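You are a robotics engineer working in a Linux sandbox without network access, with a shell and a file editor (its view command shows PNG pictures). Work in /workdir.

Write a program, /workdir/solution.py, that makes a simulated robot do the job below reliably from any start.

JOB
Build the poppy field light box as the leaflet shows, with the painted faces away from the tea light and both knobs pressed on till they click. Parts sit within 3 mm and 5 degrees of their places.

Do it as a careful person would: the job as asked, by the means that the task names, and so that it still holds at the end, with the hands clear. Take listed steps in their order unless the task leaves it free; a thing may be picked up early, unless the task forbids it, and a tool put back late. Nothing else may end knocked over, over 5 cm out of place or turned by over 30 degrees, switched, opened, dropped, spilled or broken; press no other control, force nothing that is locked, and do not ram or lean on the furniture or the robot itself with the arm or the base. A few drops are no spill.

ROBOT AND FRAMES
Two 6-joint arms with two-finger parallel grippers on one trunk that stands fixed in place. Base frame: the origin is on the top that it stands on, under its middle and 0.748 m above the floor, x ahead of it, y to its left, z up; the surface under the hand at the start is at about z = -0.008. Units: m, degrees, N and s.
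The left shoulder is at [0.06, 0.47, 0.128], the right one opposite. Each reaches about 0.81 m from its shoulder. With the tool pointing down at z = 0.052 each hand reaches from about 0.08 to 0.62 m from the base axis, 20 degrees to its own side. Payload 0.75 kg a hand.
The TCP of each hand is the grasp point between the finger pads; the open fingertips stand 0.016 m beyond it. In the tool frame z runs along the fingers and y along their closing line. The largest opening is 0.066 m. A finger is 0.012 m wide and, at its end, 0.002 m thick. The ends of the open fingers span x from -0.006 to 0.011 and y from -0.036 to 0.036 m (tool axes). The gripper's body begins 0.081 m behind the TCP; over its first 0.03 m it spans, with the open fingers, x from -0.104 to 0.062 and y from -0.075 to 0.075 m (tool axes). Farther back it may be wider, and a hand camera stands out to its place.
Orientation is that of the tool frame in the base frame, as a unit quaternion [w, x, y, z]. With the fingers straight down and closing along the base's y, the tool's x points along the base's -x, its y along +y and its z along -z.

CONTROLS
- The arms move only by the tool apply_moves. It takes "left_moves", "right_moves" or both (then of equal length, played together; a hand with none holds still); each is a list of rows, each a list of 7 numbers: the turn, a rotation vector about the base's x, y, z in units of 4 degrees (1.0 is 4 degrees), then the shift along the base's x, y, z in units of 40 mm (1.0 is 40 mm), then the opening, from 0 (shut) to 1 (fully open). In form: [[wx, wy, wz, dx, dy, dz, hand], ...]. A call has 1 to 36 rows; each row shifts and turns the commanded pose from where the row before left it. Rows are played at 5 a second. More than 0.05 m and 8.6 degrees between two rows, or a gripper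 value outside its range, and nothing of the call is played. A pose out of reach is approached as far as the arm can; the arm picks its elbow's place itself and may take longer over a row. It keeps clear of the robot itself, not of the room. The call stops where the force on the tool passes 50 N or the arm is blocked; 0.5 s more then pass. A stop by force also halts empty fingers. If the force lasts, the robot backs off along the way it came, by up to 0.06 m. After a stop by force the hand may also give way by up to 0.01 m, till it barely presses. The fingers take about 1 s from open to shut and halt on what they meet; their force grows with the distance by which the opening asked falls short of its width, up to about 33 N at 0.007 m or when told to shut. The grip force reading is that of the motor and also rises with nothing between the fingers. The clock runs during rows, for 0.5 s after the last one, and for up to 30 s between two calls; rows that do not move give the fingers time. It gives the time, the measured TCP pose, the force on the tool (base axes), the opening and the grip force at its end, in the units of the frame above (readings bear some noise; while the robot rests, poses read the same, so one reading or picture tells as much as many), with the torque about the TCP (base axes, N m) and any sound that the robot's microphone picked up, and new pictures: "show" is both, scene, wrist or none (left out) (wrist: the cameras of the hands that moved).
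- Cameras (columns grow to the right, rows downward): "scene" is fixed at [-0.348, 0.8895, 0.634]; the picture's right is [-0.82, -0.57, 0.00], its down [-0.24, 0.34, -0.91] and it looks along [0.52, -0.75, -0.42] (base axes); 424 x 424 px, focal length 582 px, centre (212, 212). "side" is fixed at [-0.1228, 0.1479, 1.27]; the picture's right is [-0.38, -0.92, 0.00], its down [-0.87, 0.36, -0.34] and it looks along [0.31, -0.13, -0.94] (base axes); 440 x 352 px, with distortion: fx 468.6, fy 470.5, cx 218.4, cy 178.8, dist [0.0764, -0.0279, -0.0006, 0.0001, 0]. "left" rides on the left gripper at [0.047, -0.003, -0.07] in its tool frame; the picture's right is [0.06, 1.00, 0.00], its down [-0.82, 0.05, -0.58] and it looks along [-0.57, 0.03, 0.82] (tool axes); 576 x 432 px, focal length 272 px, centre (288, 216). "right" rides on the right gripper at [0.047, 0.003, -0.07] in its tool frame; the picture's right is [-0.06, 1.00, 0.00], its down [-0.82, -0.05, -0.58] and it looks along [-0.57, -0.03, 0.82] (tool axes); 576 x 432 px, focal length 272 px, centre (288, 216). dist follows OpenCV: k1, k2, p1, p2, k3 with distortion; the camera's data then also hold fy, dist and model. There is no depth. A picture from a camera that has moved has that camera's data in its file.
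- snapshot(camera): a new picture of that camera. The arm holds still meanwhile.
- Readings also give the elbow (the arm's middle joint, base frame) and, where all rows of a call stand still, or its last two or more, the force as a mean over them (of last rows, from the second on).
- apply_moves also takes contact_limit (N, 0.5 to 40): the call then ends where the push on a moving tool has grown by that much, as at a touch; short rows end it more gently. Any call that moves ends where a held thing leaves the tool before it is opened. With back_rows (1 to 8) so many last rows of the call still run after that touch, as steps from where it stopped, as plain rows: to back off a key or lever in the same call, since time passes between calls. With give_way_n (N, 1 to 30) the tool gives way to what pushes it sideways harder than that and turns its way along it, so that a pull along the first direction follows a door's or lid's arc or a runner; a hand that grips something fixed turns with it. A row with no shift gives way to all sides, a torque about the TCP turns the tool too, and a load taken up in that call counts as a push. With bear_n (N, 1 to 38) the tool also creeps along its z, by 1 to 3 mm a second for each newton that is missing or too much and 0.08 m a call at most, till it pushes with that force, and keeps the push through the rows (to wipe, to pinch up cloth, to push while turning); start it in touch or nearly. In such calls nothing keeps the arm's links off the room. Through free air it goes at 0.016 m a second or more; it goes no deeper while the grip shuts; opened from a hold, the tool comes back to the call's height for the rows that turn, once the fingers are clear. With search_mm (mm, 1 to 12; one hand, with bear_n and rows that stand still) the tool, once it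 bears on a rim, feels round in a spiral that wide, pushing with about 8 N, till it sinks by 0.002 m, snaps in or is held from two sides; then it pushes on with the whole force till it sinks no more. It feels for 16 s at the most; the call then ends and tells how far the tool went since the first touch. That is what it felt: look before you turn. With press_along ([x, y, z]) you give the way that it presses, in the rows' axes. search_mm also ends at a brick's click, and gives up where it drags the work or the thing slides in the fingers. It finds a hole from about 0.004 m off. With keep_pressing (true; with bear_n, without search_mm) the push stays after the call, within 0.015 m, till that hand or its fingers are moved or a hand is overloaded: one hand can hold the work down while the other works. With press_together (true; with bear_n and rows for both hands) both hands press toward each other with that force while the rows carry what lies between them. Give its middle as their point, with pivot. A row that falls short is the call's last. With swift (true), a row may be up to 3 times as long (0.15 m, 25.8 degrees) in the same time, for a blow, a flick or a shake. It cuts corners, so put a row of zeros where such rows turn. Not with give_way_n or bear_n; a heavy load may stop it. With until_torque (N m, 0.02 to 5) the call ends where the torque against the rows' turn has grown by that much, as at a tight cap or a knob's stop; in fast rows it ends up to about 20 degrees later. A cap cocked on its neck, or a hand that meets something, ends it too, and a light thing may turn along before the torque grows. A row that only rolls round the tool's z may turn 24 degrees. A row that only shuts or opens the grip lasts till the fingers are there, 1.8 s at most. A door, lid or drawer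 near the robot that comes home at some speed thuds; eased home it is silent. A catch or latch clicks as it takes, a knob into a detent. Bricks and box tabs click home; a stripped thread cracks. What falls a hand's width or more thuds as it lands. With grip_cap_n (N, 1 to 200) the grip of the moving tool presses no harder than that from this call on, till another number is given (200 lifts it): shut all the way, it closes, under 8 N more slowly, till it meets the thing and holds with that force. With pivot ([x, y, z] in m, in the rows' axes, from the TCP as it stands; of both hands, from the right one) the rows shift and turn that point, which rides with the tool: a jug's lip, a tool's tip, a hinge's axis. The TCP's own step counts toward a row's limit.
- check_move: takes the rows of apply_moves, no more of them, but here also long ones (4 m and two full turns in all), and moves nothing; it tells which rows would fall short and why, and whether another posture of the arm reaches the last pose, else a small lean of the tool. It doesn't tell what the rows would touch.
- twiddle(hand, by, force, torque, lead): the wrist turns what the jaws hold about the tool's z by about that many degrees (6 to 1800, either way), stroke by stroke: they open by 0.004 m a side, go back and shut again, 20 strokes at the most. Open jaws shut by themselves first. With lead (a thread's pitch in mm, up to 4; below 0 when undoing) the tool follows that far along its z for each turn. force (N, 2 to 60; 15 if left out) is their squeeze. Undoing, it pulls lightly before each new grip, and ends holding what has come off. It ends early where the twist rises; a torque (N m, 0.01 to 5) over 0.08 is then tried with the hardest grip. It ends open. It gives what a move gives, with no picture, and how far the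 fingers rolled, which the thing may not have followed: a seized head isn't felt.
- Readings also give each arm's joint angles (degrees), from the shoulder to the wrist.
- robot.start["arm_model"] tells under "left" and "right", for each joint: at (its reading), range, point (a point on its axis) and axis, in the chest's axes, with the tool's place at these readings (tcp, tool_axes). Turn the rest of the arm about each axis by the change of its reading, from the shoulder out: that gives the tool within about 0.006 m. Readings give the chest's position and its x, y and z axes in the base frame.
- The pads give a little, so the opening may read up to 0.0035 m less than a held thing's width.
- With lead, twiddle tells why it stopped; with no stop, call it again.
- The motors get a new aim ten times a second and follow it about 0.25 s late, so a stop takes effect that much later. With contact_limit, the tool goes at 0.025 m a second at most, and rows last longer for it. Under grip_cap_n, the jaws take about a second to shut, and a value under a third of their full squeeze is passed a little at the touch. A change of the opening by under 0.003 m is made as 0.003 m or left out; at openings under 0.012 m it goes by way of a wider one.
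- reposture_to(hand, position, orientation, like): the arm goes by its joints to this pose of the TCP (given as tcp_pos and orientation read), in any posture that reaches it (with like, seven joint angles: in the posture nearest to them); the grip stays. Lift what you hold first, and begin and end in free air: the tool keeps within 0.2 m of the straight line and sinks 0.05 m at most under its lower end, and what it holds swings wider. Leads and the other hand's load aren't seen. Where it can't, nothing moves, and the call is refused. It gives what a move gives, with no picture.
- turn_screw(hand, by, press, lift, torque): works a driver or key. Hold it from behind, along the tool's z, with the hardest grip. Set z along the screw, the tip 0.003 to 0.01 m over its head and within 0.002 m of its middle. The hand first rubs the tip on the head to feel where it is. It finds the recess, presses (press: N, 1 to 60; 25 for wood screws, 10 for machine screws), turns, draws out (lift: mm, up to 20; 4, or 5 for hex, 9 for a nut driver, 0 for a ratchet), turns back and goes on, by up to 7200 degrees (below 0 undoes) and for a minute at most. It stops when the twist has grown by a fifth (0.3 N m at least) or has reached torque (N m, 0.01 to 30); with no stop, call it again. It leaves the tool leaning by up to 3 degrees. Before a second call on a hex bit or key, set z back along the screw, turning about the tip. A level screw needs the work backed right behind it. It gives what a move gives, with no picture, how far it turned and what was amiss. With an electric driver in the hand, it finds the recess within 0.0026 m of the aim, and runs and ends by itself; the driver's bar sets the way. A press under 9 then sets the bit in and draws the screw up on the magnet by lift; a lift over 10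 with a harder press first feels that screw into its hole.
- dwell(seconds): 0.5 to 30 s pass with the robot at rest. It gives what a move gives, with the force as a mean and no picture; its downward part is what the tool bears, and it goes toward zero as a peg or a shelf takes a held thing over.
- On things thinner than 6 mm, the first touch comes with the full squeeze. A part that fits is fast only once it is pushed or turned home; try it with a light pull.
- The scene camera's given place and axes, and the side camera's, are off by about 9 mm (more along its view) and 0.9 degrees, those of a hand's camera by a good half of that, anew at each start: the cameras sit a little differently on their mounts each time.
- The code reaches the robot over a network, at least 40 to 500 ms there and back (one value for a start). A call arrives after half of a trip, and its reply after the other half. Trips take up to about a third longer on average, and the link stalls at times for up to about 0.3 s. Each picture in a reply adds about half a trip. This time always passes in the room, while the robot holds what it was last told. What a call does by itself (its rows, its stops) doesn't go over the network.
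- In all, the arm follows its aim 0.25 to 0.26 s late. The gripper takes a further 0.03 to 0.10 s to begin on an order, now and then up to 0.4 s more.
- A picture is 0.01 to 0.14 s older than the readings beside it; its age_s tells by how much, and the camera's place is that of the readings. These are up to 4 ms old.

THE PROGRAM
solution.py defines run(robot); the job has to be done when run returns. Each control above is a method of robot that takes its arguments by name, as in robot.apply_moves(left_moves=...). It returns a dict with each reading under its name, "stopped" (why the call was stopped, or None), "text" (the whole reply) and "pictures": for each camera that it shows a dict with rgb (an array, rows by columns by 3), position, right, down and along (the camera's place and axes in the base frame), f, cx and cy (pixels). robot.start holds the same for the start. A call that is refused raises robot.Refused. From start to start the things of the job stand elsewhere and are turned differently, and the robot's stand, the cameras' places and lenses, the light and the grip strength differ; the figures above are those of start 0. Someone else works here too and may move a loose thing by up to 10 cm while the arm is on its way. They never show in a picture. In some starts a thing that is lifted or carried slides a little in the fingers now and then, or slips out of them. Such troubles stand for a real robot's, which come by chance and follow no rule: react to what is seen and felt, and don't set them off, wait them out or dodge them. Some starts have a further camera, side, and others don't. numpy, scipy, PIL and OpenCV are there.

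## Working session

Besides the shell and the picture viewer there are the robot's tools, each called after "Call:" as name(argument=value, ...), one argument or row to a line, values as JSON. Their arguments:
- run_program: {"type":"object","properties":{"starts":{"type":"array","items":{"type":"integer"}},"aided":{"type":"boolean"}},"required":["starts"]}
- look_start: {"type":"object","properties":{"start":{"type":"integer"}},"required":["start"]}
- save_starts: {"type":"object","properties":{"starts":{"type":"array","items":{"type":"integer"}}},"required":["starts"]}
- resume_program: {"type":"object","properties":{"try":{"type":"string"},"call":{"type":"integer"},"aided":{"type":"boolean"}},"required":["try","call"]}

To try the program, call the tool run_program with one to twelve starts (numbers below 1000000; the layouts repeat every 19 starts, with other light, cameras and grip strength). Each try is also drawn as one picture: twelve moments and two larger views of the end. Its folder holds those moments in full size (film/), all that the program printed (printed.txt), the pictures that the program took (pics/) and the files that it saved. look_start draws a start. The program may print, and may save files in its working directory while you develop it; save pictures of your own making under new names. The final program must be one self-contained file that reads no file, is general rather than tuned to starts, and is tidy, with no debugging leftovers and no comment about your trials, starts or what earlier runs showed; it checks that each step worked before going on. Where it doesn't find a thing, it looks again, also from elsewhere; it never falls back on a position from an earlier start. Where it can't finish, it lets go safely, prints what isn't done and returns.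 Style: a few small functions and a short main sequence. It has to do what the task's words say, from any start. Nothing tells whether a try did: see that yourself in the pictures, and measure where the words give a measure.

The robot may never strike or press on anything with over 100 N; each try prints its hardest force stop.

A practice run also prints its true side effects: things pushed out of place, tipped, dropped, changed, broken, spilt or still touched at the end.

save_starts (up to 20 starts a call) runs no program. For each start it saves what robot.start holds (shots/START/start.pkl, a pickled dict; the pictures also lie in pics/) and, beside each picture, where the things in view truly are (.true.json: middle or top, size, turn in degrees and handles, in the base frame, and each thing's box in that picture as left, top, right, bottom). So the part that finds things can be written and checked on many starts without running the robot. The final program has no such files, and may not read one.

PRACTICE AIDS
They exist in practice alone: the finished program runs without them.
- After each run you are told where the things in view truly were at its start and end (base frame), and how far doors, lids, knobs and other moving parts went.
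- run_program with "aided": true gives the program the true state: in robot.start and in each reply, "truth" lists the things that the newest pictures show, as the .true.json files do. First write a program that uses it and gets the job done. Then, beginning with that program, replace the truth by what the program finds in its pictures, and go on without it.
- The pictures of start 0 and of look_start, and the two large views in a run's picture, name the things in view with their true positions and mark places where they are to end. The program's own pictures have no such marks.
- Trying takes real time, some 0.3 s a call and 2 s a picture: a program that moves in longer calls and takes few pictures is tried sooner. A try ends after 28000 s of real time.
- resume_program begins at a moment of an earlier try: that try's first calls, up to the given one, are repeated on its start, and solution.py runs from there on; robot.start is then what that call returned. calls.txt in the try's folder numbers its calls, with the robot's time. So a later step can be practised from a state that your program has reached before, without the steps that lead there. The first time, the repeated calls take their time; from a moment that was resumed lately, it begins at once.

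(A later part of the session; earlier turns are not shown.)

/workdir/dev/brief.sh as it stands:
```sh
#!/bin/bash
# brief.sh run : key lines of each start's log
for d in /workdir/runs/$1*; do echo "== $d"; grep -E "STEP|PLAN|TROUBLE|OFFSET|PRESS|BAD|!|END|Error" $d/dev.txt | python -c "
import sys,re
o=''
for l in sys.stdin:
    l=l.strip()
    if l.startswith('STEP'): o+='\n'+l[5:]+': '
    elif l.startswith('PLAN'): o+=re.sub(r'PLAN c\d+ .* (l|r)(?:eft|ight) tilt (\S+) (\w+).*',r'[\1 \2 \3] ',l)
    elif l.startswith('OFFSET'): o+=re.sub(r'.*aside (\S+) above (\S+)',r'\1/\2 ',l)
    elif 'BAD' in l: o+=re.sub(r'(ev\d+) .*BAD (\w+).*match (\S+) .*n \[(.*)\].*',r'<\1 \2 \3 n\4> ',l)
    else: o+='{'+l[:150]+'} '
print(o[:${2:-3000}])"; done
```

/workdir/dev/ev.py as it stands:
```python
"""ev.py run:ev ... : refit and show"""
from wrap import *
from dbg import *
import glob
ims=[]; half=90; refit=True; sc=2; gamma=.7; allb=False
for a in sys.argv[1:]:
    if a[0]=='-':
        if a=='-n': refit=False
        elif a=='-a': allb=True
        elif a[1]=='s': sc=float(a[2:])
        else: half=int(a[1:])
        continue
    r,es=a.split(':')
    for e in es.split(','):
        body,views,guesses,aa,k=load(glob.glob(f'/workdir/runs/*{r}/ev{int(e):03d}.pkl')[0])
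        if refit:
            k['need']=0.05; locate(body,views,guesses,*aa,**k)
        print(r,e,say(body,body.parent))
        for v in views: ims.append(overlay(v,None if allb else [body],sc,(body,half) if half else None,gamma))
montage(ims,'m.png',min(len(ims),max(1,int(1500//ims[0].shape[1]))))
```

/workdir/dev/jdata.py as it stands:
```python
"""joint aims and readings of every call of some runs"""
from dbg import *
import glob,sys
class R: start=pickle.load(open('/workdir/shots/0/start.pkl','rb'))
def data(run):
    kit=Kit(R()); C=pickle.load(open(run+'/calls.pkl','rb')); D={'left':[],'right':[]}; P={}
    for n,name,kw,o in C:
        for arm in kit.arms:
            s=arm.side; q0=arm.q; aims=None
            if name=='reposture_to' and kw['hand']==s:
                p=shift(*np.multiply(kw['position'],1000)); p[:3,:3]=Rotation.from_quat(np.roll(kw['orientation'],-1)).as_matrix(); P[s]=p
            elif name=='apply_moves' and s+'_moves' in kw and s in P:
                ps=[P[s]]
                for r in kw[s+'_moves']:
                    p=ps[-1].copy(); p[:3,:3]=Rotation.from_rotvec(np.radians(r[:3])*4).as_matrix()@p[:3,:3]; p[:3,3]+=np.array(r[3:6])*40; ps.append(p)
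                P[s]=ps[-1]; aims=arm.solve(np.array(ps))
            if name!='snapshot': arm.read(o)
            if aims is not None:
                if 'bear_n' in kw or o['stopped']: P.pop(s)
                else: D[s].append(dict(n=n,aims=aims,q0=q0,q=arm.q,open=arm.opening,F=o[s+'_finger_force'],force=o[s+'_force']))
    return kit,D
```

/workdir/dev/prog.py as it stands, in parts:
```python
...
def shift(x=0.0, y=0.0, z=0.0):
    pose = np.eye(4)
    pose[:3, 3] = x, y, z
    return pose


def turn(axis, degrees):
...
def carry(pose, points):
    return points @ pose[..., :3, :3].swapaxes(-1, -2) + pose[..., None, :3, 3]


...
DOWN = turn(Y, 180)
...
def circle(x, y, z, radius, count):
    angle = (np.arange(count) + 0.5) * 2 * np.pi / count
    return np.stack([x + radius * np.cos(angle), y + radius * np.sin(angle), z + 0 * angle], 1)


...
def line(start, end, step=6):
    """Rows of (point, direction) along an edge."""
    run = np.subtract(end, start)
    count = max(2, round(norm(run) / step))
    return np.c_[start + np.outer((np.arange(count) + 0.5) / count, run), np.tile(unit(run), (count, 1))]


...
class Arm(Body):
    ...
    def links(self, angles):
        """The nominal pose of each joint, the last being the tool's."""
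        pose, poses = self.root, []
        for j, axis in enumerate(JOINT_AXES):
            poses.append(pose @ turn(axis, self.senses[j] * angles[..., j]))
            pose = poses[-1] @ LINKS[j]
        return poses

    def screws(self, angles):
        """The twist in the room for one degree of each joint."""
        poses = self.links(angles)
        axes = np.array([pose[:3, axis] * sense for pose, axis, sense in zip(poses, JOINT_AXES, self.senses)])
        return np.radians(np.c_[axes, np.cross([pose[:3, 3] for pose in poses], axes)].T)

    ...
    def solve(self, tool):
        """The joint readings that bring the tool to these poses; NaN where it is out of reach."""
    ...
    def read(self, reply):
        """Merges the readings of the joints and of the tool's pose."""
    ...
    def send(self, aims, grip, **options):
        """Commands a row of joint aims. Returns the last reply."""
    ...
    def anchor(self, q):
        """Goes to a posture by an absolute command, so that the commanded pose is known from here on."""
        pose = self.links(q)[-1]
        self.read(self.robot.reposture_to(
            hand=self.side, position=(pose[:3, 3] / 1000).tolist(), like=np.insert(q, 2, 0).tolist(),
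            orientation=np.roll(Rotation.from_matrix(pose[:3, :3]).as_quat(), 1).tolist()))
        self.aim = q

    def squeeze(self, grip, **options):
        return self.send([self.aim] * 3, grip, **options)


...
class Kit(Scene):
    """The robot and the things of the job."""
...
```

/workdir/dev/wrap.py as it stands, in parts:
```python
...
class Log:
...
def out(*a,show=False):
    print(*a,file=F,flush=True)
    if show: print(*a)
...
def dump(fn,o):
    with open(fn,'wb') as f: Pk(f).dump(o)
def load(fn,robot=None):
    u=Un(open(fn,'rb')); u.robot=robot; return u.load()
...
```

```bash
cd /workdir/dev; export OMP_NUM_THREADS=1; python t1.py
```

```text
012_start4 left 
   j0 n50 [-0.15  0.17  0.    0.  ] sd 0.13 small 0.10 big 0.14 | const [-0.15  0.17] sd 0.13 g 0.0..0.0
   j1 n55 [-0.2  -0.11  0.13  0.12] sd 0.21 small 0.30 big 0.20 | const [-0.94  0.59] sd 0.40 g -8.9..-3.8
   j2 n76 [ 0.26  1.42  0.18 -0.25] sd 0.34 small 0.36 big 0.33 | const [-0.45  0.43] sd 0.35 g -4.3..-3.6
   j3 n40 [0.02 0.13 0.16 0.2 ] sd 0.17 small 0.17 big 0.17 | const [0.04 0.18] sd 0.19 g -0.6..0.6
   j4 n82 [ 0.05  0.14 -0.06  0.16] sd 0.25 small 0.18 big 0.27 | const [0.05 0.15] sd 0.25 g -0.3..0.2
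   j5 n58 [-0.    0.12 -0.06 -0.06] sd 0.19 small 0.18 big 0.19 | const [-0.    0.12] sd 0.19 g -0.0..0.0
012_start4 right 
   j0 n49 [0.03 0.16 0.   0.  ] sd 0.11 small 0.00 big 0.11 | const [0.03 0.16] sd 0.11 g 0.0..0.0
   j1 n69 [0.17 0.29 0.19 0.06] sd 0.20 small 0.08 big 0.21 | const [-1.01  0.53] sd 0.43 g -9.6..-3.8
   j2 n74 [ 0.35 -0.32  0.11  0.14] sd 0.37 small 0.46 big 0.35 | const [-0.09  0.24] sd 0.38 g -4.4..-3.0
   j3 n57 [ 0.03  0.14  0.44 -0.01] sd 0.15 small 0.11 big 0.16 | const [0.03 0.18] sd 0.19 g -0.5..0.7
   j4 n70 [-0.14  0.12  0.35 -0.04] sd 0.29 small 0.39 big 0.26 | const [-0.15  0.1 ] sd 0.30 g -0.3..0.3
   j5 n66 [ 0.09  0.2  -0.71 -0.36] sd 0.25 small 0.25 big 0.25 | const [0.08 0.19] sd 0.25 g -0.0..0.0
012_start7 left 
   j0 n67 [0.04 0.15 0.   0.  ] sd 0.12 small nan big 0.12 | const [0.04 0.15] sd 0.12 g 0.0..0.0
   j1 n75 [0.11 0.24 0.2  0.08] sd 0.29 small 0.23 big 0.29 | const [-0.95  0.49] sd 0.46 g -9.3..-3.7
   j2 n90 [ 2.42 -2.29  0.61  0.66] sd 0.54 small 0.56 big 0.53 | const [-0.01  0.35] sd 0.58 g -4.3..-3.3
   j3 n53 [-0.01  0.13  0.5   0.18] sd 0.14 small 0.14 big 0.14 | const [0.03 0.23] sd 0.21 g -0.6..0.7
   j4 n97 [-0.22  0.17 -0.26 -0.12] sd 0.32 small 0.31 big 0.31 | const [-0.23  0.15] sd 0.32 g -0.3..0.5
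   j5 n70 [ 0.16  0.23  0.39 -0.02] sd 0.24 small 0.11 big 0.24 | const [0.17 0.23] sd 0.25 g -0.0..0.0
012_start7 right 
   j0 n58 [-0.07  0.18  0.    0.  ] sd 0.14 small 0.05 big 0.14 | const [-0.07  0.18] sd 0.14 g 0.0..0.0
   j1 n83 [-0.01 -0.    0.16  0.1 ] sd 0.16 small 0.16 big 0.16 | const [-0.97  0.57] sd 0.41 g -9.3..-3.6
   j2 n90 [-0.23  0.75  0.14 -0.07] sd 0.37 small 0.31 big 0.36 | const [-0.76  0.5 ] sd 0.38 g -4.4..-2.7
   j3 n63 [-0.03  0.12  0.18  0.18] sd 0.15 small 0.17 big 0.15 | const [0.   0.18] sd 0.17 g -0.5..0.7
   j4 n96 [0.29 0.15 0.26 0.2 ] sd 0.28 small 0.23 big 0.29 | const [0.27 0.18] sd 0.29 g -0.4..0.5
   j5 n76 [0.11 0.14 0.14 0.15] sd 0.24 small 0.28 big 0.22 | const [0.11 0.14] sd 0.24 g -0.0..0.0
012_start0 left 
   j0 n31 [0.12 0.16 0.   0.  ] sd 0.14 small nan big 0.14 | const [0.12 0.16] sd 0.14 g 0.0..0.0
   j1 n56 [-0.21  0.15  0.13  0.08] sd 0.14 small 0.14 big 0.13 | const [-0.97  0.62] sd 0.33 g -8.8..-3.0
   j2 n65 [ 0.04  0.56  0.09 -0.04] sd 0.21 small 0.24 big 0.20 | const [-0.33  0.39] sd 0.21 g -4.2..-3.3
   j3 n34 [-0.11  0.05  0.24  0.41] sd 0.13 small 0.12 big 0.13 | const [-0.11  0.12] sd 0.16 g -0.4..0.6
   j4 n67 [-0.04  0.25  0.28 -0.32] sd 0.21 small 0.26 big 0.19 | const [-0.08  0.19] sd 0.21 g -0.2..0.4
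   j5 n47 [ 0.09  0.14  0.21 -0.1 ] sd 0.19 small 0.17 big 0.19 | const [0.09 0.14] sd 0.19 g -0.1..0.0
012_start0 right 
   j0 n33 [-0.16  0.19  0.    0.  ] sd 0.13 small 0.00 big 0.13 | const [-0.16  0.19] sd 0.13 g 0.0..0.0
   j1 n33 [-0.01  0.08  0.16  0.09] sd 0.12 small 0.00 big 0.13 | const [-0.89  0.5 ] sd 0.36 g -9.3..-3.7
   j2 n35 [-0.13 -0.    0.08  0.1 ] sd 0.19 small 0.00 big 0.20 | const [-0.45  0.4 ] sd 0.20 g -4.3..-3.2
   j3 n30 [0.04 0.17 0.28 0.05] sd 0.12 small 0.00 big 0.13 | const [0.04 0.21] sd 0.16 g -0.4..0.7
   j4 n38 [0.05 0.23 0.57 0.1 ] sd 0.19 small 0.15 big 0.20 | const [0.03 0.2 ] sd 0.22 g -0.3..0.3
   j5 n35 [-0.17  0.19 -0.27  0.05] sd 0.21 small 0.14 big 0.21 | const [-0.17  0.19] sd 0.21 g -0.0..0.0
numpy/_core/_methods.py:222: RuntimeWarning: Degrees of freedom <= 0 for slice
  ret = _var(a, axis=axis, dtype=dtype, out=out, ddof=ddof,
numpy/_core/_methods.py:180: RuntimeWarning: invalid value encountered in divide
  arrmean = um.true_divide(arrmean, div, out=arrmean,
numpy/_core/_methods.py:214: RuntimeWarning: invalid value encountered in scalar divide
  ret = ret.dtype.type(ret / rcount)
```

```bash
cd /workdir/dev; export OMP_NUM_THREADS=1; cat > t3.py <<'E'
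from jdata import *
import matplotlib
E
python -c "import matplotlib" ; cat > t3.py <<'E'
from jdata import *
def feats(arm,q):
    P=arm.links(q); S=arm.screws(q)*180/np.pi
    pts=[carry(P[1],np.array([[30,0,150.]]))[0],carry(P[2],np.array([[0,0,150.]]))[0],carry(P[5],np.array([[-20,0,-120.]]))[0]]
    T=np.array([[ (np.cross(S[:3,j],p)+S[3:,j])[2]*(j<=lim) for j in range(6)] for p,lim in zip(pts,(1,2,5))])
    return (T*np.array([.8,.7,1.0])[:,None]).sum(0)/100
im=np.full((900,1500,3),255,np.uint8)
for col,(run,side) in enumerate((('012_start7','left'),('012_start7','right'),('012_start4','left'))):
  kit,D=data('/workdir/runs/'+run); arm=getattr(kit,side)
  for j in range(6):
        y0=75+150*j; cv2.line(im,(col*500,y0),(col*500+480,y0),(200,200,200))
        for k in (-1,1): cv2.line(im,(col*500,y0+k*50),(col*500+480,y0+k*50),(235,235,235))
        for i,d in enumerate(D[arm.side]):
            a=d['aims'][:,j]; dq=d['q'][j]-d['q0'][j]; w=np.sign(dq)
            if abs(dq)<.35 or w*(a[-1]-a[0])<.35 or (w*(a-a[-1])).max()>.02: continue
            g=feats(arm,d['q'])[j]; play=[0.17,0.1+0.09*abs(g),.42,.18,.18,.18][j]; sag=[0,.16,.1,.3,.2,0][j]*g
            r=a[-1]-d['q'][j]-sag-w*play
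            cv2.circle(im,(col*500+int(i*480/len(D[arm.side])),int(y0-r*50)),3 if len(a)>6 else 2,(0,0,255) if w>0 else (255,0,0),-1 if len(a)>6 else 1)
cv2.imwrite('m.png',im)
E
python t3.py
```

```text
Traceback (most recent call last):
  File "<string>", line 1, in <module>
    import matplotlib
ModuleNotFoundError: No module named 'matplotlib'
```

View /workdir/dev/m.png

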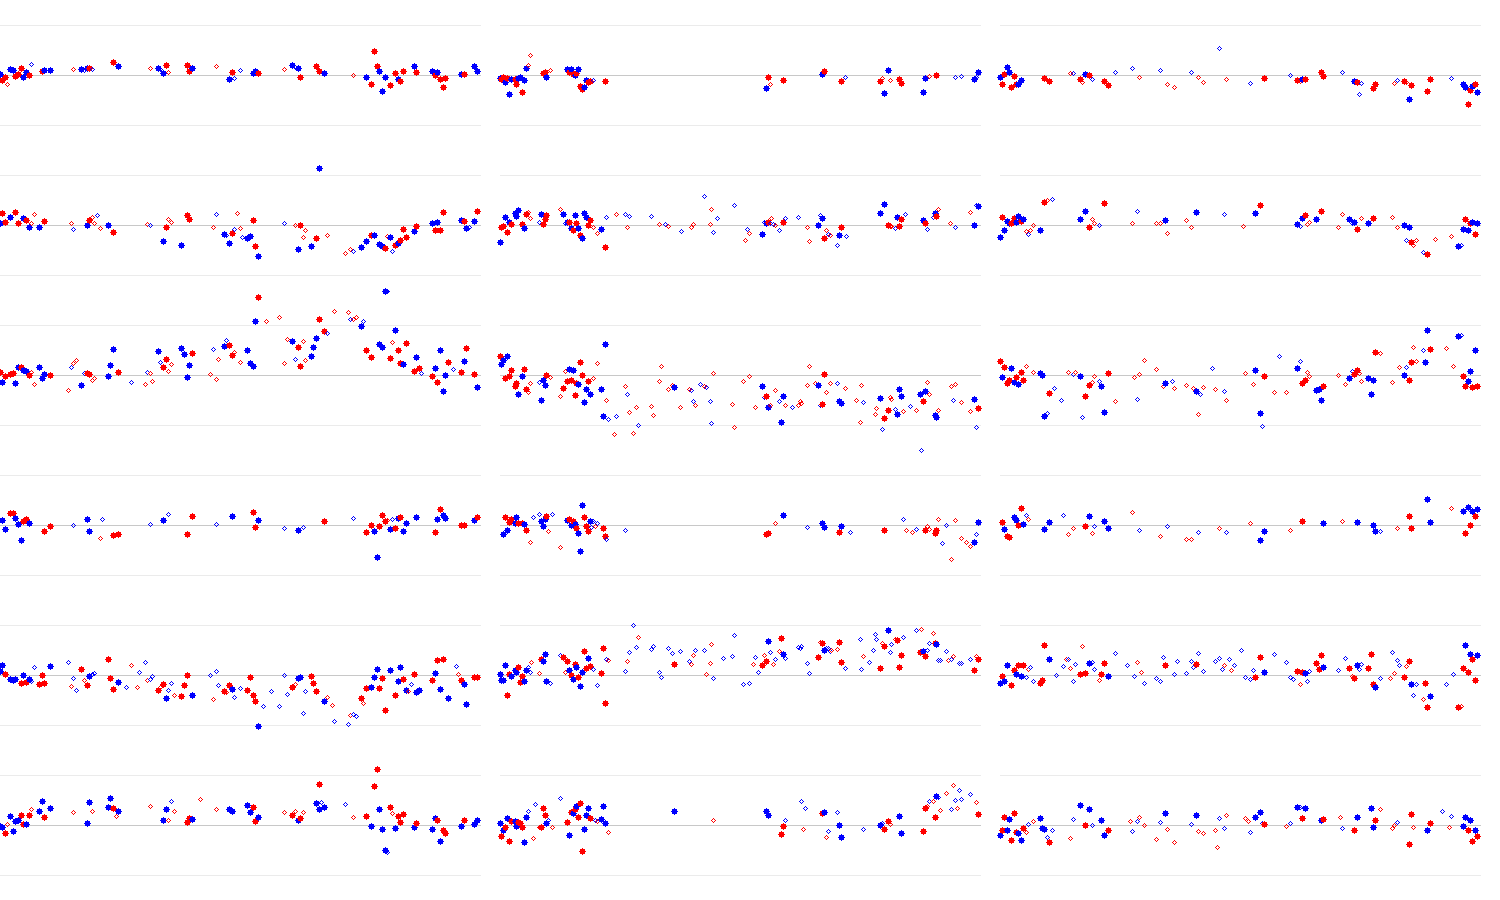

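```bash
cd /workdir/dev; export OMP_NUM_THREADS=1; cat stiff.py; cat > t4.py <<'E'
from jdata import *
for run in ('012_start0','012_start4','012_start7'):
  kit,D=data('/workdir/runs/'+run); C={c[0]:c[3] for c in pickle.load(open('/workdir/runs/'+run+'/calls.pkl','rb'))}
  for arm in kit.arms:
    T=[];E=[]
    for d in D[arm.side]:
        o=C[d['n']]; F=np.array(o[arm.side+'_force']); M=np.array(o[arm.side+'_ft_torque']); p=np.array(o[arm.side+'_tcp_pos'])
        S=arm.screws(d['q'])*180/np.pi
        T.append(S[:3].T@(M+np.cross(p,F))+S[3:].T@F/1000); E.append(d['aims'][-1]-d['q'])
    T=np.array(T);E=np.array(E); dT=np.diff(T,axis=0); dE=np.diff(E,axis=0)
    print(run,arm.side,'deg/Nm',np.array([(dE[:,j]@dT[:,j])/(dT[:,j]@dT[:,j]) for j in range(6)]).round(3),'corr',np.array([np.corrcoef(dE[:,j],dT[:,j])[0,1] for j in range(6)]).round(2),'sdT',T.std(0).round(2),'mean',T.mean(0).round(2))
C=pickle.load(open('/workdir/runs/012_start7/calls.pkl','rb'))
for i,c in enumerate(C):
    if 'bear_n' in c[2]:
        s='left' if 'left_moves' in c[2] else 'right'
        for cc in C[i-1:i+2]: o=cc[3]; print(cc[0],cc[2].get('bear_n'),s,o[s+'_tcp_pos'],o[s+'_force'],o[s+'_joint angles'],o['clock'],[l for l in o['text'].split('\n') if not l.startswith(('left','right','clock','chest'))])
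E
python t4.py
```

```text
from wrap import *
import glob
D={'left':[], 'right':[]}
for run in sorted(glob.glob('/workdir/runs/007*')):
    calls=pickle.load(open(run+'/calls.pkl','rb')); kit,_,start=load(glob.glob(run+'/state*.pkl')[0])
    for arm in kit.arms:
        cmd=None; s=arm.side
        for n,name,kw,o in calls:
            if name=='reposture_to' and kw['hand']==s:
                cmd=shift(*np.multiply(kw['position'],1000)); cmd[:3,:3]=Rotation.from_quat(np.roll(kw['orientation'],-1)).as_matrix()
            elif name=='apply_moves' and s+'_moves' in kw and cmd is not None:
                for r in kw[s+'_moves']:
                    cmd[:3,:3]=Rotation.from_rotvec(np.array(r[:3])*4,degrees=True).as_matrix()@cmd[:3,:3]; cmd[:3,3]+=np.array(r[3:6])*40
            else: continue
            arm.read(o); aim=arm.solve(cmd@arm.tool.local)+arm.local
            S=arm.screws(arm.q)*180/np.pi; p=arm.links(arm.q)[-1][:3,3]
            F=np.array(o[s+'_force']); T=np.array(o[s+'_ft_torque'])
            tau=S[:3].T@(T+np.cross(p/1000,F))+S[3:].T@F/1000
            D[s].append(np.r_[aim-arm.q,tau])
for s in D:
    d=np.array(D[s]); print(s,len(d))
    for j in range(6):
        k,b=np.polyfit(d[:,j],d[:,6+j],1); print(j,'k Nm/deg %.3f off %.2f corr %.2f'%(k,b,np.corrcoef(d[:,j],d[:,6+j])[0,1]),'sd',d[:,j].std().round(2),d[:,6+j].std().round(2),'mean',d[:,j].mean().round(2))
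012_start0 left deg/Nm [-0.15 -0.25 -0.14  0.04  0.05 -0.59] corr [-0.26 -0.48 -0.75  0.04  0.28 -0.08] sdT [0.25 1.27 2.04 0.12 1.45 0.03] mean [-0.01  0.17 -0.31  0.   -0.23 -0.  ]
012_start0 right deg/Nm [ 0.01 -0.35 -0.12 -0.7  -0.01 -1.62] corr [ 0.04 -0.56 -0.74 -0.69 -0.05 -0.31] sdT [0.57 1.18 1.97 0.24 1.42 0.04] mean [ 0.18  0.22  0.02 -0.03 -0.   -0.01]
012_start4 left deg/Nm [ 0.01 -0.29 -0.14 -0.05 -0.   -0.69] corr [ 0.03 -0.61 -0.69 -0.06 -0.   -0.1 ] sdT [0.46 1.44 2.03 0.18 1.42 0.03] mean [ 0.08  0.07 -0.35 -0.   -0.24  0.  ]
012_start4 right deg/Nm [-0.03 -0.23 -0.11 -0.29  0.01 -1.97] corr [-0.11 -0.35 -0.6  -0.23  0.08 -0.25] sdT [0.55 1.03 1.98 0.18 1.53 0.03] mean [ 0.09  0.19 -0.32 -0.01 -0.29  0.  ]
012_start7 left deg/Nm [-0.11 -0.16 -0.13 -0.25 -0.01 -0.79] corr [-0.28 -0.24 -0.57 -0.19 -0.04 -0.09] sdT [0.4  0.89 2.02 0.15 1.48 0.03] mean [ 0.05  0.18 -0.09 -0.01 -0.07  0.01]
012_start7 right deg/Nm [-0.07 -0.18 -0.12 -0.16  0.01 -0.49] corr [-0.19 -0.31 -0.7  -0.16  0.08 -0.07] sdT [0.43 1.35 2.53 0.21 1.81 0.03] mean [-0.01  0.21 -0.39  0.   -0.38 -0.  ]
487 None left [0.1431, 0.0378, 0.1496] [1.6, -11.0, 1.8] [79.7, 18.0, 0.0, 80.8, -1.2, 82.9, 90.5] 1032.9 []
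488 20 left [0.1438, 0.0354, 0.1447] [1.7, -2.8, 22.6] [79.6, 16.3, 0.0, 84.4, -1.2, 77.4, 90.5] 1035.6 []
489 None left [0.1426, 0.039, 0.1685] [-0.8, 4.6, -3.5] [79.7, 16.9, 0.0, 78.7, -1.2, 85.5, 90.5] 1038.3 []
498 None left [0.1432, 0.0382, 0.1499] [-0.5, 1.6, 0.4] [79.5, 17.9, 0.0, 80.8, -0.8, 82.9, 120.2] 1060.3 []
499 36 left [0.1486, 0.0343, 0.1189] [0.9, -0.7, 28.3] [79.0, 18.5, 0.0, 86.0, -1.2, 74.9, 120.4] 1063.0 ['heard: snap']
500 None left [0.1457, 0.0402, 0.1396] [0.1, 3.3, -4.7] [79.2, 18.9, 0.0, 81.4, -1.1, 82.6, 120.5] 1065.7 []
552 None left [0.2881, 0.0115, 0.1481] [-3.2, 7.7, -1.2] [64.3, 27.5, 0.0, 66.3, -2.0, 80.1, 95.3] 1168.2 []
553 20 left [0.29, 0.0066, 0.1439] [0.8, -3.0, 24.0] [64.4, 26.5, 0.0, 68.9, -2.0, 75.5, 95.5] 1170.9 []
554 None left [0.2875, 0.0113, 0.1676] [-5.1, 9.3, -2.9] [64.4, 27.5, 0.0, 62.6, -2.1, 84.0, 95.5] 1173.6 ['heard: snap']
561 None left [0.2891, 0.0089, 0.1496] [7.0, -14.6, 1.1] [61.5, 30.5, 0.0, 61.0, 5.5, 85.4, 31.7] 1192.8 []
562 36 left [0.2826, -0.0014, 0.1341] [0.7, -7.2, 23.0] [62.4, 28.1, 0.0, 68.4, 6.3, 75.3, 31.0] 1195.5 []
563 None left [0.2862, 0.0086, 0.1525] [-4.9, 10.0, -2.6] [61.7, 29.3, 0.0, 62.6, 5.7, 83.9, 31.8] 1198.2 []
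```

```bash
cd /workdir; cat > dev/exp1.py <<'E'
import sys; sys.path.insert(0,'/workdir/dev')
import wrap, pickle
from prog import *
def run(robot):
    R=wrap.Log(robot); wrap.F=open('dev.txt','w')
    kit=Kit(R); out=[]; arm=kit.right
    arm.anchor(arm.solve(shift(280,-300,270)@turn(Z,35)@DOWN))
    arm.squeeze(0)
    for rot in (turn(Z,45)@turn(Y,-10),turn(Z,45)@turn(Y,-35),turn(Z,45)@turn(X,25)):
        tool=shift(115,-130,0)@rot@DOWN@shift(z=-16)
        arm.anchor(arm.solve(shift(z=200)@tool)); arm.anchor(arm.solve(shift(z=60)@tool))
        r=R.apply_moves(right_moves=[[0,0,0,0,0,-.12,0]]*20,contact_limit=14); arm.read(r); q0=arm.q
        T0=arm.links(q0)[-1]
        for F in ((0,0,-10),(0,0,-20),(0,0,-30),(6,0,-30),(-6,0,-30),(0,6,-30),(0,-6,-30),(0,0,-30),(0,0,-38),(0,0,-20)):
            S=arm.screws(q0)*180/np.pi; p=(T0@shift(z=16))[:3,3]; tau=(np.cross(S[:3].T,p)+S[3:].T)@np.array(F)/1000
            if F==(0,0,-10): arm.aim=q0
            try: r=arm.send(list(np.linspace(arm.aim,q0+tau*np.array([.15,.17,.14,.3,.3,.3]),4)[1:])+[q0+tau*np.array([.15,.17,.14,.3,.3,.3])]*2,0)
            except Trouble: break
            T=arm.links(arm.q)[-1]
            out.append((F,tau,arm.aim,arm.q,q0,r['right_force'],r['right_ft_torque'],(T@shift(z=16))[:3,3]-p,arm.screws(arm.q),T))
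        arm.send([arm.solve(shift(z=z)@T0) for z in (0,10,20,40,60)],0)
    pickle.dump(out,open('exp.pkl','wb'))
E
```

```text
(no output)
```

Call:
run_program(
  starts=[0],
)

```text
start 0: the program ran to its end; ended at 82 s after 44 calls; force stops 0; side effects: none; picture: runs/014_start0/film.png
truly, at the start (base frame, m): grooved base middle [0.262, 0.016, 0.055], turned -85.0 degrees; green grass panel middle [0.294, 0.231, 0.048], turned -85.0 degrees; red poppy panel middle [0.186, 0.221, 0.048], turned -85.0 degrees; yellow wheat panel middle [0.33, 0.234, 0.048], turned -85.0 degrees; purple hill panel middle [0.258, 0.227, 0.048], turned -85.0 degrees; blue sky panel middle [0.222, 0.224, 0.048], turned -85.0 degrees; side wall middle [0.358, -0.13, 0.042], turned -88.0 degrees; side wall middle [0.36, -0.182, 0.042], turned -88.0 degrees; case roof middle [0.225, -0.217, 0.01], turned -88.0 degrees; electric tea light middle [0.389, -0.266, 0.016], turned -88.0 degrees; dark wooden knob middle [0.353, -0.217, 0.007], turned 97.0 degrees; dark wooden knob middle [0.33, -0.295, 0.01], turned -88.0 degrees; light box leaflet middle [0.532, 0.031, 0.124], turned -89.0 degrees; cut-out board middle [0.258, 0.227, 0.001], turned -85.0 degrees; case parts board middle [0.293, -0.215, 0.0], turned -88.0 degrees; yellow t-shirt middle [0.343, 0.463, 0.014], its own corners (two of the hem, then the upper outer ends) [[0.317, 0.414, -0.007], [0.285, 0.474, -0.007], [0.312, 0.51, -0.007], [0.414, 0.387, -0.007]], the middle of its top edge [0.334, 0.491, 0.022], 29% lying open
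truly, at the end (base frame, m): grooved base middle [0.262, 0.016, 0.055], turned -85.0 degrees; green grass panel middle [0.294, 0.231, 0.048], turned -85.0 degrees; red poppy panel middle [0.186, 0.221, 0.048], turned -85.0 degrees; yellow wheat panel middle [0.33, 0.234, 0.048], turned -85.0 degrees; purple hill panel middle [0.258, 0.227, 0.048], turned -85.0 degrees; blue sky panel middle [0.222, 0.224, 0.048], turned -85.0 degrees; side wall middle [0.358, -0.13, 0.042], turned -88.0 degrees; side wall middle [0.36, -0.182, 0.042], turned -88.0 degrees; case roof middle [0.225, -0.217, 0.01], turned -88.0 degrees; electric tea light middle [0.389, -0.266, 0.016], turned -88.0 degrees; dark wooden knob middle [0.353, -0.217, 0.007], turned 97.0 degrees; dark wooden knob middle [0.33, -0.295, 0.01], turned -88.0 degrees; case parts board middle [0.293, -0.215, 0.0], turned -88.0 degrees; light box leaflet middle [0.532, 0.031, 0.124], turned -89.0 degrees; cut-out board middle [0.258, 0.227, 0.001], turned -85.0 degrees; yellow t-shirt middle [0.343, 0.463, 0.014], its own corners (two of the hem, then the upper outer ends) [[0.317, 0.414, -0.007], [0.285, 0.474, -0.007], [0.312, 0.51, -0.007], [0.414, 0.387, -0.007]], the middle of its top edge [0.334, 0.491, 0.022], 29% lying open
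```

```bash
cd /workdir/dev; cat ../runs/014_start0/dev.txt | head; cat > an21.py <<'E'
import pickle,sys
from prog import *
np.set_printoptions(linewidth=220,precision=2,suppress=True)
for F,tau,aim,q,q0,Fr,Mr,d,S,T in pickle.load(open(sys.argv[1],'rb')):
    print(F,'tau',tau[:5].round(1),'aim-q',(aim-q)[:5],'dq',(q-q0)[:5].round(1),'F',Fr,'M',Mr,'d',d.round(1))
E
python an21.py ../runs/014_start0/exp.pkl
```

```text
   ! 5 ["stopped in row 16 (right hand): the force on the tool changed by as much as was asked; the commanded pose now lies on the row's line, as far along as the tool got"]
   ! 19 ["stopped in row 15 (right hand): the force on the tool changed by as much as was asked; the commanded pose now lies on the row's line, as far along as the tool got"]
   ! 33 ["stopped in row 17 (right hand): the force on the tool changed by as much as was asked; the commanded pose now lies on the row's line, as far along as the tool got"]
(0, 0, -10) tau [0.  3.4 2.4 0.2 0.2] aim-q [ 0.13  0.59  0.37 -0.34 -0.31] dq [-0.1 -0.  -0.   0.4  0.4] F [1.1, 3.5, 7.3] M [-0.26, -0.03, 0.03] d [-0.1 -1.4 -0.1]
(0, 0, -20) tau [0.  6.9 4.8 0.3 0.5] aim-q [ 0.12  1.18  0.69 -0.3  -0.24] dq [-0.1 -0.  -0.   0.4  0.4] F [1.4, 1.4, 10.6] M [-0.02, 0.01, 0.0] d [-0.1 -1.4 -0.1]
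(0, 0, -30) tau [ 0.  10.3  7.2  0.5  0.7] aim-q [ 0.03  1.75  1.03 -0.04 -0.18] dq [-0.  -0.  -0.   0.2  0.4] F [1.8, 0.4, 18.6] M [0.2, 0.15, -0.03] d [-0.2 -1.4 -0.1]
(6, 0, -30) tau [-2.  10.2  7.  -0.3  0.8] aim-q [-0.27  1.74  0.99 -0.28 -0.16] dq [-0.  -0.  -0.   0.2  0.4] F [-0.6, 0.0, 18.9] M [0.03, 0.09, -0.05] d [-0.2 -1.5 -0.1]
(-6, 0, -30) tau [ 2.  10.4  7.5  1.3  0.7] aim-q [ 0.47  1.76  1.05 -0.19 -0.12] dq [-0.2  0.  -0.   0.6  0.3] F [2.3, 5.8, 21.9] M [-0.26, 0.04, -0.05] d [-0.3 -1.4 -0.3]
(0, 6, -30) tau [ 0.3  9.5  4.7  0.5 -0.5] aim-q [ 0.17  1.62  0.68 -0.25 -0.55] dq [-0.1 -0.  -0.   0.4  0.4] F [0.4, -4.3, 19.0] M [0.18, 0.15, -0.06] d [-0.1 -1.4 -0.1]
(0, -6, -30) tau [-0.3 11.1  9.8  0.6  2. ] aim-q [ 0.06  1.9   1.38 -0.24  0.22] dq [-0.1 -0.  -0.   0.4  0.4] F [0.8, 8.1, 20.6] M [-0.18, 0.15, -0.17] d [-0.2 -1.4 -0.1]
(0, 0, -30) tau [ 0.  10.3  7.2  0.5  0.7] aim-q [ 0.07  1.76  1.04 -0.16 -0.16] dq [-0.1 -0.  -0.   0.3  0.4] F [1.2, 1.8, 19.1] M [0.21, 0.19, -0.07] d [-0.2 -1.3 -0.1]
(0, 0, -38) tau [ 0.  13.   9.2  0.7  0.9] aim-q [ 0.11  2.23  1.31 -0.21 -0.1 ] dq [-0.1 -0.  -0.   0.4  0.4] F [0.7, 0.9, 25.6] M [0.14, 0.22, -0.08] d [-0.2 -1.3 -0.1]
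(0, 0, -20) tau [0.  6.9 4.8 0.3 0.5] aim-q [ 0.09  1.18  0.7  -0.29 -0.24] dq [-0.1 -0.  -0.   0.4  0.4] F [0.8, 4.7, 15.7] M [-0.3, 0.08, -0.08] d [-0.3 -1.3 -0.1]
(0, 0, -10) tau [ 0.   3.3  2.4  0.6 -0.5] aim-q [ 0.05  0.61  0.46 -0.76 -0.16] dq [-0.1 -0.1 -0.1  0.9  0. ] F [1.2, 4.4, 3.3] M [0.08, -0.04, 0.14] d [-0.2 -0.5 -0.1]
(0, 0, -20) tau [ 0.   6.6  4.9  1.1 -1. ] aim-q [ 0.11  1.17  0.88 -0.87 -0.33] dq [-0.1 -0.  -0.2  1.2  0. ] F [3.3, 3.3, 6.9] M [0.26, 0.05, 0.19] d [-0.1 -0.4 -0. ]
(0, 0, -30) tau [ 0.   9.9  7.3  1.7 -1.5] aim-q [ 0.11  1.8   1.12 -0.5  -0.36] dq [-0.1 -0.1 -0.1  1.  -0.1] F [0.8, 5.0, 15.9] M [0.11, -0.03, 0.13] d [-0.3 -0.5  0. ]
(6, 0, -30) tau [-2.  10.   7.6  1.5 -0.4] aim-q [-0.22  1.81  1.16 -0.52 -0.02] dq [-0.1 -0.1 -0.1  1.  -0.1] F [-1.3, 5.9, 16.3] M [0.05, -0.18, -0.12] d [-0.4 -0.5 -0. ]
(-6, 0, -30) tau [ 2.   9.8  7.   1.8 -2.6] aim-q [ 0.34  1.76  1.02 -0.16 -0.69] dq [-0.  -0.1 -0.   0.7 -0.1] F [-0.9, 1.0, 21.3] M [-0.09, -0.18, -0.18] d [-0.5 -0.4 -0. ]
(0, 6, -30) tau [ 0.3  9.1  4.8  1.1 -2. ] aim-q [ 0.19  1.66  0.86 -1.04 -0.53] dq [-0.1 -0.1 -0.2  1.4 -0.1] F [2.8, 1.6, 12.6] M [0.15, -0.11, 0.14] d [-0.3 -0.4 -0. ]
(0, -6, -30) tau [-0.3 10.7  9.8  2.2 -0.9] aim-q [ 0.02  1.92  1.47 -0.37 -0.24] dq [-0.1 -0.1 -0.1  1.  -0. ] F [3.1, 8.5, 16.5] M [0.25, 0.25, 0.15] d [-0.3 -0.6  0. ]
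(0, 0, -30) tau [ 0.   9.9  7.3  1.7 -1.5] aim-q [ 0.07  1.78  1.11 -0.43 -0.4 ] dq [-0.1 -0.1 -0.1  0.9 -0. ] F [-0.4, 3.5, 16.2] M [0.05, -0.2, 0.05] d [-0.3 -0.5 -0. ]
(0, 0, -38) tau [ 0.  12.5  9.3  2.1 -1.9] aim-q [ 0.03  2.23  1.34 -0.07 -0.48] dq [-0.  -0.1 -0.   0.7 -0.1] F [2.7, 6.9, 19.7] M [0.2, -0.22, -0.1] d [-0.5 -0.4  0. ]
(0, 0, -20) tau [ 0.   6.6  4.9  1.1 -1. ] aim-q [ 0.13  1.16  0.87 -0.89 -0.23] dq [-0.1 -0.  -0.2  1.2 -0.1] F [3.4, 4.2, 8.4] M [0.26, 0.14, 0.23] d [-0.2 -0.4 -0.2]
(0, 0, -10) tau [ 0.   3.3  2.2 -0.6 -0.2] aim-q [-0.27  0.64  0.53  0.96 -0.17] dq [ 0.3 -0.1 -0.2 -1.1  0.1] F [0.7, 2.5, 2.8] M [0.14, -0.03, -0.19] d [ 0.1 -0.3  0.3]
(0, 0, -20) tau [ 0.   6.6  4.5 -1.1 -0.4] aim-q [-0.25  1.13  0.91  0.73 -0.32] dq [ 0.2  0.  -0.3 -1.1  0.2] F [-0.8, -0.3, 11.0] M [0.29, -0.03, -0.15] d [-0.  -0.2  0.1]
(0, 0, -30) tau [ 0.  10.   6.7 -1.7 -0.6] aim-q [-0.23  1.72  1.17  0.54 -0.32] dq [ 0.2 -0.  -0.2 -1.   0.1] F [0.1, 3.4, 15.6] M [0.19, 0.15, -0.05] d [ 0.1 -0.3  0.1]
(6, 0, -30) tau [-2.   9.6  5.7 -2.  -1.6] aim-q [-0.54  1.66  1.02  0.42 -0.64] dq [ 0.2 -0.  -0.2 -1.   0.1] F [-2.8, -1.8, 17.7] M [0.22, 0.09, -0.13] d [ 0.1 -0.3  0.1]
(-6, 0, -30) tau [ 2.  10.3  7.7 -1.3  0.5] aim-q [ 0.06  1.78  1.32  0.65 -0.  ] dq [ 0.2 -0.  -0.2 -1.   0.1] F [4.4, 4.8, 19.2] M [0.0, 0.27, 0.1] d [ 0.  -0.2  0.1]
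(0, 6, -30) tau [ 0.3  9.2  4.4 -1.  -1.3] aim-q [-0.13  1.58  0.83  0.6  -0.58] dq [ 0.2 -0.  -0.2 -0.9  0.2] F [-1.2, -1.9, 16.8] M [0.25, -0.06, -0.17] d [ 0.1 -0.3  0.2]
(0, -6, -30) tau [-0.3 10.7  9.  -2.3  0.2] aim-q [-0.2   1.82  1.47  0.06 -0.17] dq [ 0.2  0.  -0.2 -0.7  0.2] F [0.9, 5.4, 18.4] M [0.29, -0.12, -0.11] d [-0.2 -0.3  0.1]
(0, 0, -30) tau [ 0.  10.   6.7 -1.7 -0.6] aim-q [-0.15  1.68  1.14  0.25 -0.39] dq [ 0.1  0.  -0.2 -0.7  0.2] F [1.4, 2.0, 16.8] M [0.26, 0.01, -0.15] d [-0.1 -0.3  0. ]
(0, 0, -38) tau [ 0.  12.6  8.5 -2.1 -0.7] aim-q [-0.15  2.13  1.39  0.11 -0.44] dq [ 0.2  0.  -0.2 -0.7  0.2] F [2.6, 1.8, 25.3] M [0.04, 0.42, 0.06] d [-0.2 -0.3  0. ]
(0, 0, -20) tau [ 0.   6.6  4.5 -1.1 -0.4] aim-q [-0.14  1.11  0.82  0.4  -0.32] dq [ 0.1  0.  -0.2 -0.7  0.2] F [1.1, 1.5, 13.8] M [0.14, 0.15, -0.12] d [-0.  -0.3  0. ]
```

```bash
cd /workdir; ls runs/012_start7 | grep -v "^ev\|^state" ; ls runs/012_start7/pics | tail -3; ls runs/012_start7/film; cat runs/012_start7/printed.txt; dev/brief.sh 012 2500
```

```text
calls.pkl
calls.txt
dev.txt
film
film.png
pics
printed.txt
solution.py
610_left.png
620_left.json
620_left.png
00_0s.png
01_46s.png
02_83s.png
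03_152s.png
04_220s.png
05_311s.png
06_394s.png
07_549s.png
08_751s.png
09_977s.png
10_1085s.png
11_1214s.png
calls 567 pics 115 sim 1214 real 1265 cpu 59
== /workdir/runs/012_start0

0 c40 tea light: [r 10/10 base] 1.0/0.5 0.3/-1.8 
1 c69 blue panel: [l 0/0 base] 1.0/0.2 0.7/0.1 
2 c104 purple panel: [l 0/0 base] 3.0/11.5 0.5/0.1 0.5/-0.0 
3 c156 yellow panel: [l 0/0 base] 0.9/0.8 0.6/0.6 
4 c191 red panel: [l 0/0 base] 0.3/-0.4 0.1/-0.2 
5 c228 green panel: [l 0/0 base] 0.7/0.9 0.2/0.2 
6 c261 side wall: [r 0/0 table] <ev092 side 0.04 n68> {TROUBLE 263 the side wall has moved} <ev094 parts 0.46 n200> {TROUBLE 265 no way to take the side wall to its place} {TROUBLE 265 no way to take the side wall to its place} {TROUBLE 265 no way to take the side wall to its place} {TROUBLE 265 no way to take the side wall to its place} {TROUBLE 265 no way to take the side wall to its place} {TROUBLE 265 no way to take the side wall to its place} {TROUBLE 265 no way to take the side wall to its place} {TROUBLE 265 the side wall is not in its place} 
== /workdir/runs/012_start4
<ev002 base 0.38 n431> <ev010 base 0.42 n81> 
0 c37 tea light: [r 0/0 base] 1.3/1.2 0.3/-1.6 
1 c65 blue panel: [l 10/10 base] 0.3/-0.0 0.2/0.1 
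2 c101 purple panel: [l 10/10 base] 1.7/4.8 4.9/-2.9 5.3/-2.7 3.2/11.3 5.0/-2.6 {TROUBLE 192 the purple panel does not go in} 0.7/2.4 0.7/-0.9 
3 c218 yellow panel: [l 0/0 base] 0.6/0.2 0.5/0.5 
4 c249 red panel: [l 10/10 base] 0.5/-0.1 0.4/0.3 
5 c282 green panel: [l 0/0 base] 0.6/0.6 0.5/-0.4 
6 c315 side wall: [r 30/30 base] 1.6/3.2 3.7/8.2 0.7/1.9 0.8/0.4 0.6/0.7 0.4/0.7 
7 c378 side wall: [r 0/0 base] 0.9/2.2 0.6/0.0 0.7/-0.8 0.8/0.3 
8 c420 roof: [r 10/10 base] 0.6/4.0 0.7/3.0 1.1/-0.0 1.0/1.4 
9 c463 knob: [r 20/20 base] <ev160 knob 0.37 n11> {TROUBLE 466 the knob has moved} {TROUBLE 468 no way to take the knob to its place} {TROUBLE 468 no way to take the knob to its place} {TROUBLE 468 no way to take the knob to its place} {TROUBLE 468 no way to take the knob to its place} {TROUBLE 468 no way to take the knob to its place} {TROUBLE 468 no way to take the knob to its place} {TROUBLE 468 no way to take the knob to its place} {TROUBLE 468 the knob is not in its place} 
== /workdir/runs/012_start5
<ev003 base 0.42 n457> <ev007 parts 0.62 n90> <ev009 parts 0.60 n96> <ev011 parts 0.64 n102> <ev014 parts 0.33 n214> <ev016 base 0.56 n219> <ev018 parts 0.61 n183> <ev020 base 0.30 n379> <ev021 base 0.47 n379> <ev022 base 0.52 n383> <ev024 parts 0.54 n41> <ev043 side 0.51 n108> <ev046 knob 0.54 n79> <ev047 parts 0.61 n159> <ev050 knob 0.09 n0> <ev051 base 0.56 n139> 
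0 c49 tea light: [r 0/0 base] <ev055 tea 0.05 n73> {TROUBLE 51 the tea light has moved} [r 0/0 base] {TROUBLE 65 the tea light was missed} [r 0/0 base] <ev062 base 0.57 n408, 101> <ev064 tea 0.46 n63, 66> <ev065 tea 0.46 n63, 66> {TROUBLE 87 the tea light is not seen in the hand} <ev069 tea 0.41 n68, 66> <ev070 tea 0.44 n68, 66> {TROUBLE 97 the tea light is not seen in the hand} <ev074 tea 0.48 n58, 66> <ev075 tea 0.49 n58, 66> {TROUBLE 110 the tea light is not seen in the hand} <ev079 tea 0.43 n53, 65> <ev080 tea 0.45 n53, 65> {TROUBLE 121 the tea light is not seen in the hand} <ev084 tea 0.35 n45, 66> <ev085 tea 0.35 n45, 66> {TROUBLE 131 the tea light is not seen in the hand} <ev089 tea 0.27 n26, 68> <ev090 tea 0.27 n26, 68> {TROUBLE 141 the tea light is not seen in the hand} {TROUBLE 143 the tea light is not in its place} 
== /workdir/runs/012_start7

0 c39 tea light: [r 20/20 base] 1.2/0.4 0.6/-1.3 
1 c69 blue panel: [l 10/10 base] 0.8/-0.0 0.4/-0.3 
2 c99 purple panel: [l 10/10 base] 1.3/2.3 0.2/0.6 
3 c136 yellow panel: [l 0/0 base] 0.6/0.5 0.4/-0.3 
4 c169 red panel: [l 20/20 base] 0.9/0.8 0.5/0.0 
5 c204 green panel: [l 0/0 base] 0.3/-0.3 0.2/-0.3 
6 c240 side wall: [r 10/10 base] 1.0/3.5 0.7/4.1 0.9/1.5 0.3/0.2 0.6/4.1 2.8/8.3 2.8/8.2 {TROUBLE 323 the side wall does not go in} 0.8/1.6 1.2/-2.5 0.5/0.4 0.7/0.2 
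7 c364 side wall: [r 10/10 base] {! 378 ['the left wrist leant on something, up to 5 N']} {! 380 ['the left wrist leant on something, up to 5 N']} {! 381 ['the left wrist leant on something, up to 4 N']} 1.1/0.3 1.1/-1.2 1.3/0.4 2.0/1.3 
8 c406 roof: [r 10/10 base] {! 407 ['the left wrist leant on something, up to 6 N']} 1.1/0.3 0.8/3.7 1.5/-1.7 1.1/0.9 0.9/1.1 
9 c454 knob: [r 0/0 base] 0.7/0.2 0.4/1.9 {PRESS c491 knob 20 click False} {! 499 ['heard: snap']} {PRESS c502 knob 36 click False} <ev169 base 0.48 n155> 0.8/-0.3 
10 c504 knob: [r 43/40 base] 2.3/5.2 0.8/-0.8 0.5/0.9 <ev185 base 0.00 n0> {! 554 ['heard: snap']} {PRESS c556 knob 20 click False} {PRESS c565 knob 36 click False} 0.6/0.8 {END} 
```

```bash
cd /workdir; python - <<'E'
import json
t=json.load(open('shots/2/pics/000_scene.true.json'))
for k in t:
    if k!='things': print(k,str(t[k])[:300])
for x in t['things']: print(str(x)[:420])
E
cd dev; OMP_NUM_THREADS=1 python ev.py -0 -a -s1.3 012_start4:160 012_start7:4; grep -n "leaflet" ../runs/012_start7/dev.txt | head -3;  grep -n "knob" ../runs/012_start4/dev.txt | cut -c1-150 | head -12
```

```text
time_s 0.0
{'name': 'grooved base', 'centre': [0.262, -0.038, 0.061], 'size': [0.184, 0.158, 0.126], 'yaw': 0.0, 'tilt': 0, 'foot_top_z': [-0.002, 0.124], 'box': [163, 242, 302, 355]}
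{'name': 'green grass panel', 'centre': [0.356, 0.171, 0.054], 'size': [0.14, 0.004, 0.1], 'yaw': -98.0, 'tilt': 0, 'foot_top_z': [0.004, 0.104], 'box': [51, 271, 138, 347]}
{'name': 'red poppy panel', 'centre': [0.249, 0.186, 0.054], 'size': [0.14, 0.004, 0.1], 'yaw': -98.0, 'tilt': 0, 'foot_top_z': [0.004, 0.104], 'box': [81, 290, 175, 378]}
{'name': 'yellow wheat panel', 'centre': [0.392, 0.166, 0.054], 'size': [0.14, 0.004, 0.1], 'yaw': -98.0, 'tilt': 0, 'foot_top_z': [0.004, 0.104], 'box': [43, 266, 128, 338]}
{'name': 'purple hill panel', 'centre': [0.321, 0.176, 0.054], 'size': [0.14, 0.004, 0.1], 'yaw': -98.0, 'tilt': 0, 'foot_top_z': [0.004, 0.104], 'box': [60, 277, 149, 356]}
{'name': 'blue sky panel', 'centre': [0.285, 0.181, 0.054], 'size': [0.14, 0.004, 0.1], 'yaw': -98.0, 'tilt': 0, 'foot_top_z': [0.004, 0.104], 'box': [70, 283, 162, 367]}
{'name': 'side wall', 'centre': [0.365, -0.19, 0.048], 'size': [0.014, 0.104, 0.089], 'yaw': -96.0, 'tilt': 0, 'foot_top_z': [0.004, 0.092], 'box': [225, 239, 265, 292]}
{'name': 'side wall', 'centre': [0.359, -0.242, 0.048], 'size': [0.014, 0.104, 0.089], 'yaw': -96.0, 'tilt': 0, 'foot_top_z': [0.004, 0.092], 'box': [244, 235, 283, 287]}
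{'name': 'case roof', 'centre': [0.22, -0.256, 0.016], 'size': [0.184, 0.108, 0.025], 'yaw': -96.0, 'tilt': 0, 'foot_top_z': [0.004, 0.029], 'box': [269, 275, 365, 314]}
{'name': 'electric tea light', 'centre': [0.358, -0.299, 0.022], 'size': [0.038, 0.038, 0.037], 'yaw': -61.0, 'tilt': 0, 'foot_top_z': [0.004, 0.041], 'box': [282, 264, 286, 276]}
{'name': 'dark wooden knob', 'centre': [0.305, -0.311, 0.013], 'size': [0.02, 0.02, 0.025], 'yaw': -173.0, 'tilt': 83, 'foot_top_z': [0.002, 0.025], 'box': [295, 269, 307, 279]}
{'name': 'dark wooden knob', 'centre': [0.312, -0.349, 0.016], 'size': [0.02, 0.02, 0.025], 'yaw': -96.0, 'tilt': 0, 'foot_top_z': [0.004, 0.029], 'box': [303, 262, 312, 274]}
{'name': 'cut-out board', 'centre': [0.321, 0.176, 0.007], 'size': [0.18, 0.2, 0.018], 'yaw': -98.0, 'tilt': 0, 'foot_top_z': [-0.002, 0.016], 'box': [28, 333, 196, 403]}
{'name': 'light box leaflet', 'centre': [0.56, -0.046, 0.13], 'size': [0.42, 0.193, 0.265], 'yaw': -95.0, 'tilt': 0, 'foot_top_z': [-0.002, 0.263], 'box': [17, 156, 226, 319]}
{'name': 'case parts board', 'centre': [0.288, -0.264, 0.006], 'size': [0.23, 0.26, 0.016], 'yaw': -96.0, 'tilt': 0, 'foot_top_z': [-0.002, 0.014], 'box': [213, 260, 367, 321]}
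{'name': 'yellow t-shirt', 'centre': [0.437, 0.399, 0.02], 'corners': [[0.374, 0.456, 0.016], [0.355, 0.328, 0.001], [0.491, 0.301, 0.007], [0.481, 0.47, 0.013]], 'top_z': 0.066, 'own_corners': [[0.405, 0.355, -0.001], [0.381, 0.418, -0.001], [0.414, 0.45, -0.001], [0.496, 0.313, -0.001]], 'lies_open': 0.29, 'neck': [0.433, 0.428, 0.028]}
012_start4 160 knob [ 263.  -254.1    6. ] yaw -0.7 tilt 0.0 match 0.45
012_start7 4 base [218.6  46.1  -0. ] yaw -11.1 tilt 0.0 match 0.85
11:  ev005 c12 r G1 ok  leaflet [480.6  -3.1   0. ] yaw -85.5 tilt 0.0 match 0.82 on table n [58] 0.1s
56:leaflet [494.8 -16.8  -9. ] yaw -87.4 tilt 0.0 match 0.82
50:  ev033 c36 r G78 ok  knob [ 259.9 -257.     6. ] yaw -1.2 tilt 0.0 match 0.58 on table n [48] 2.9s
51:  ev034 c36 r G78 ok  knob [ 254.8 -246.6    6. ] yaw 0.4 tilt 0.0 match 0.66 on table n [40] 2.8s
66:knob [ 259.4 -257.4   -1.6] yaw -1.2 tilt 0.0 match 0.58
67:knob [ 254.8 -246.6   -1.6] yaw 0.4 tilt 0.0 match 0.66
509:STEP 9 c463 knob
510:PLAN c463 knob right tilt 20/20 base [-80. -25. 116.]
513:  ev160 c466 r  BAD knob [ 260.2 -256.5    6. ] yaw -1.2 tilt 0.0 match 0.37 on table n [11] 0.2s
514:  TROUBLE 466 the knob has moved
517:  ev162 c468 r G52 ok  knob [ 317.7 -413.     6. ] yaw -1.4 tilt 0.0 match 0.62 on table n [50] 2.1s
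518:  ev163 c468 r G1 ok  knob [ 319.2 -420.     0. ] yaw -1.6 tilt 0.0 match 0.61 on table n [50] 0.0s
519:  TROUBLE 468 no way to take the knob to its place
520:  TROUBLE 468 no way to take the knob to its place
```

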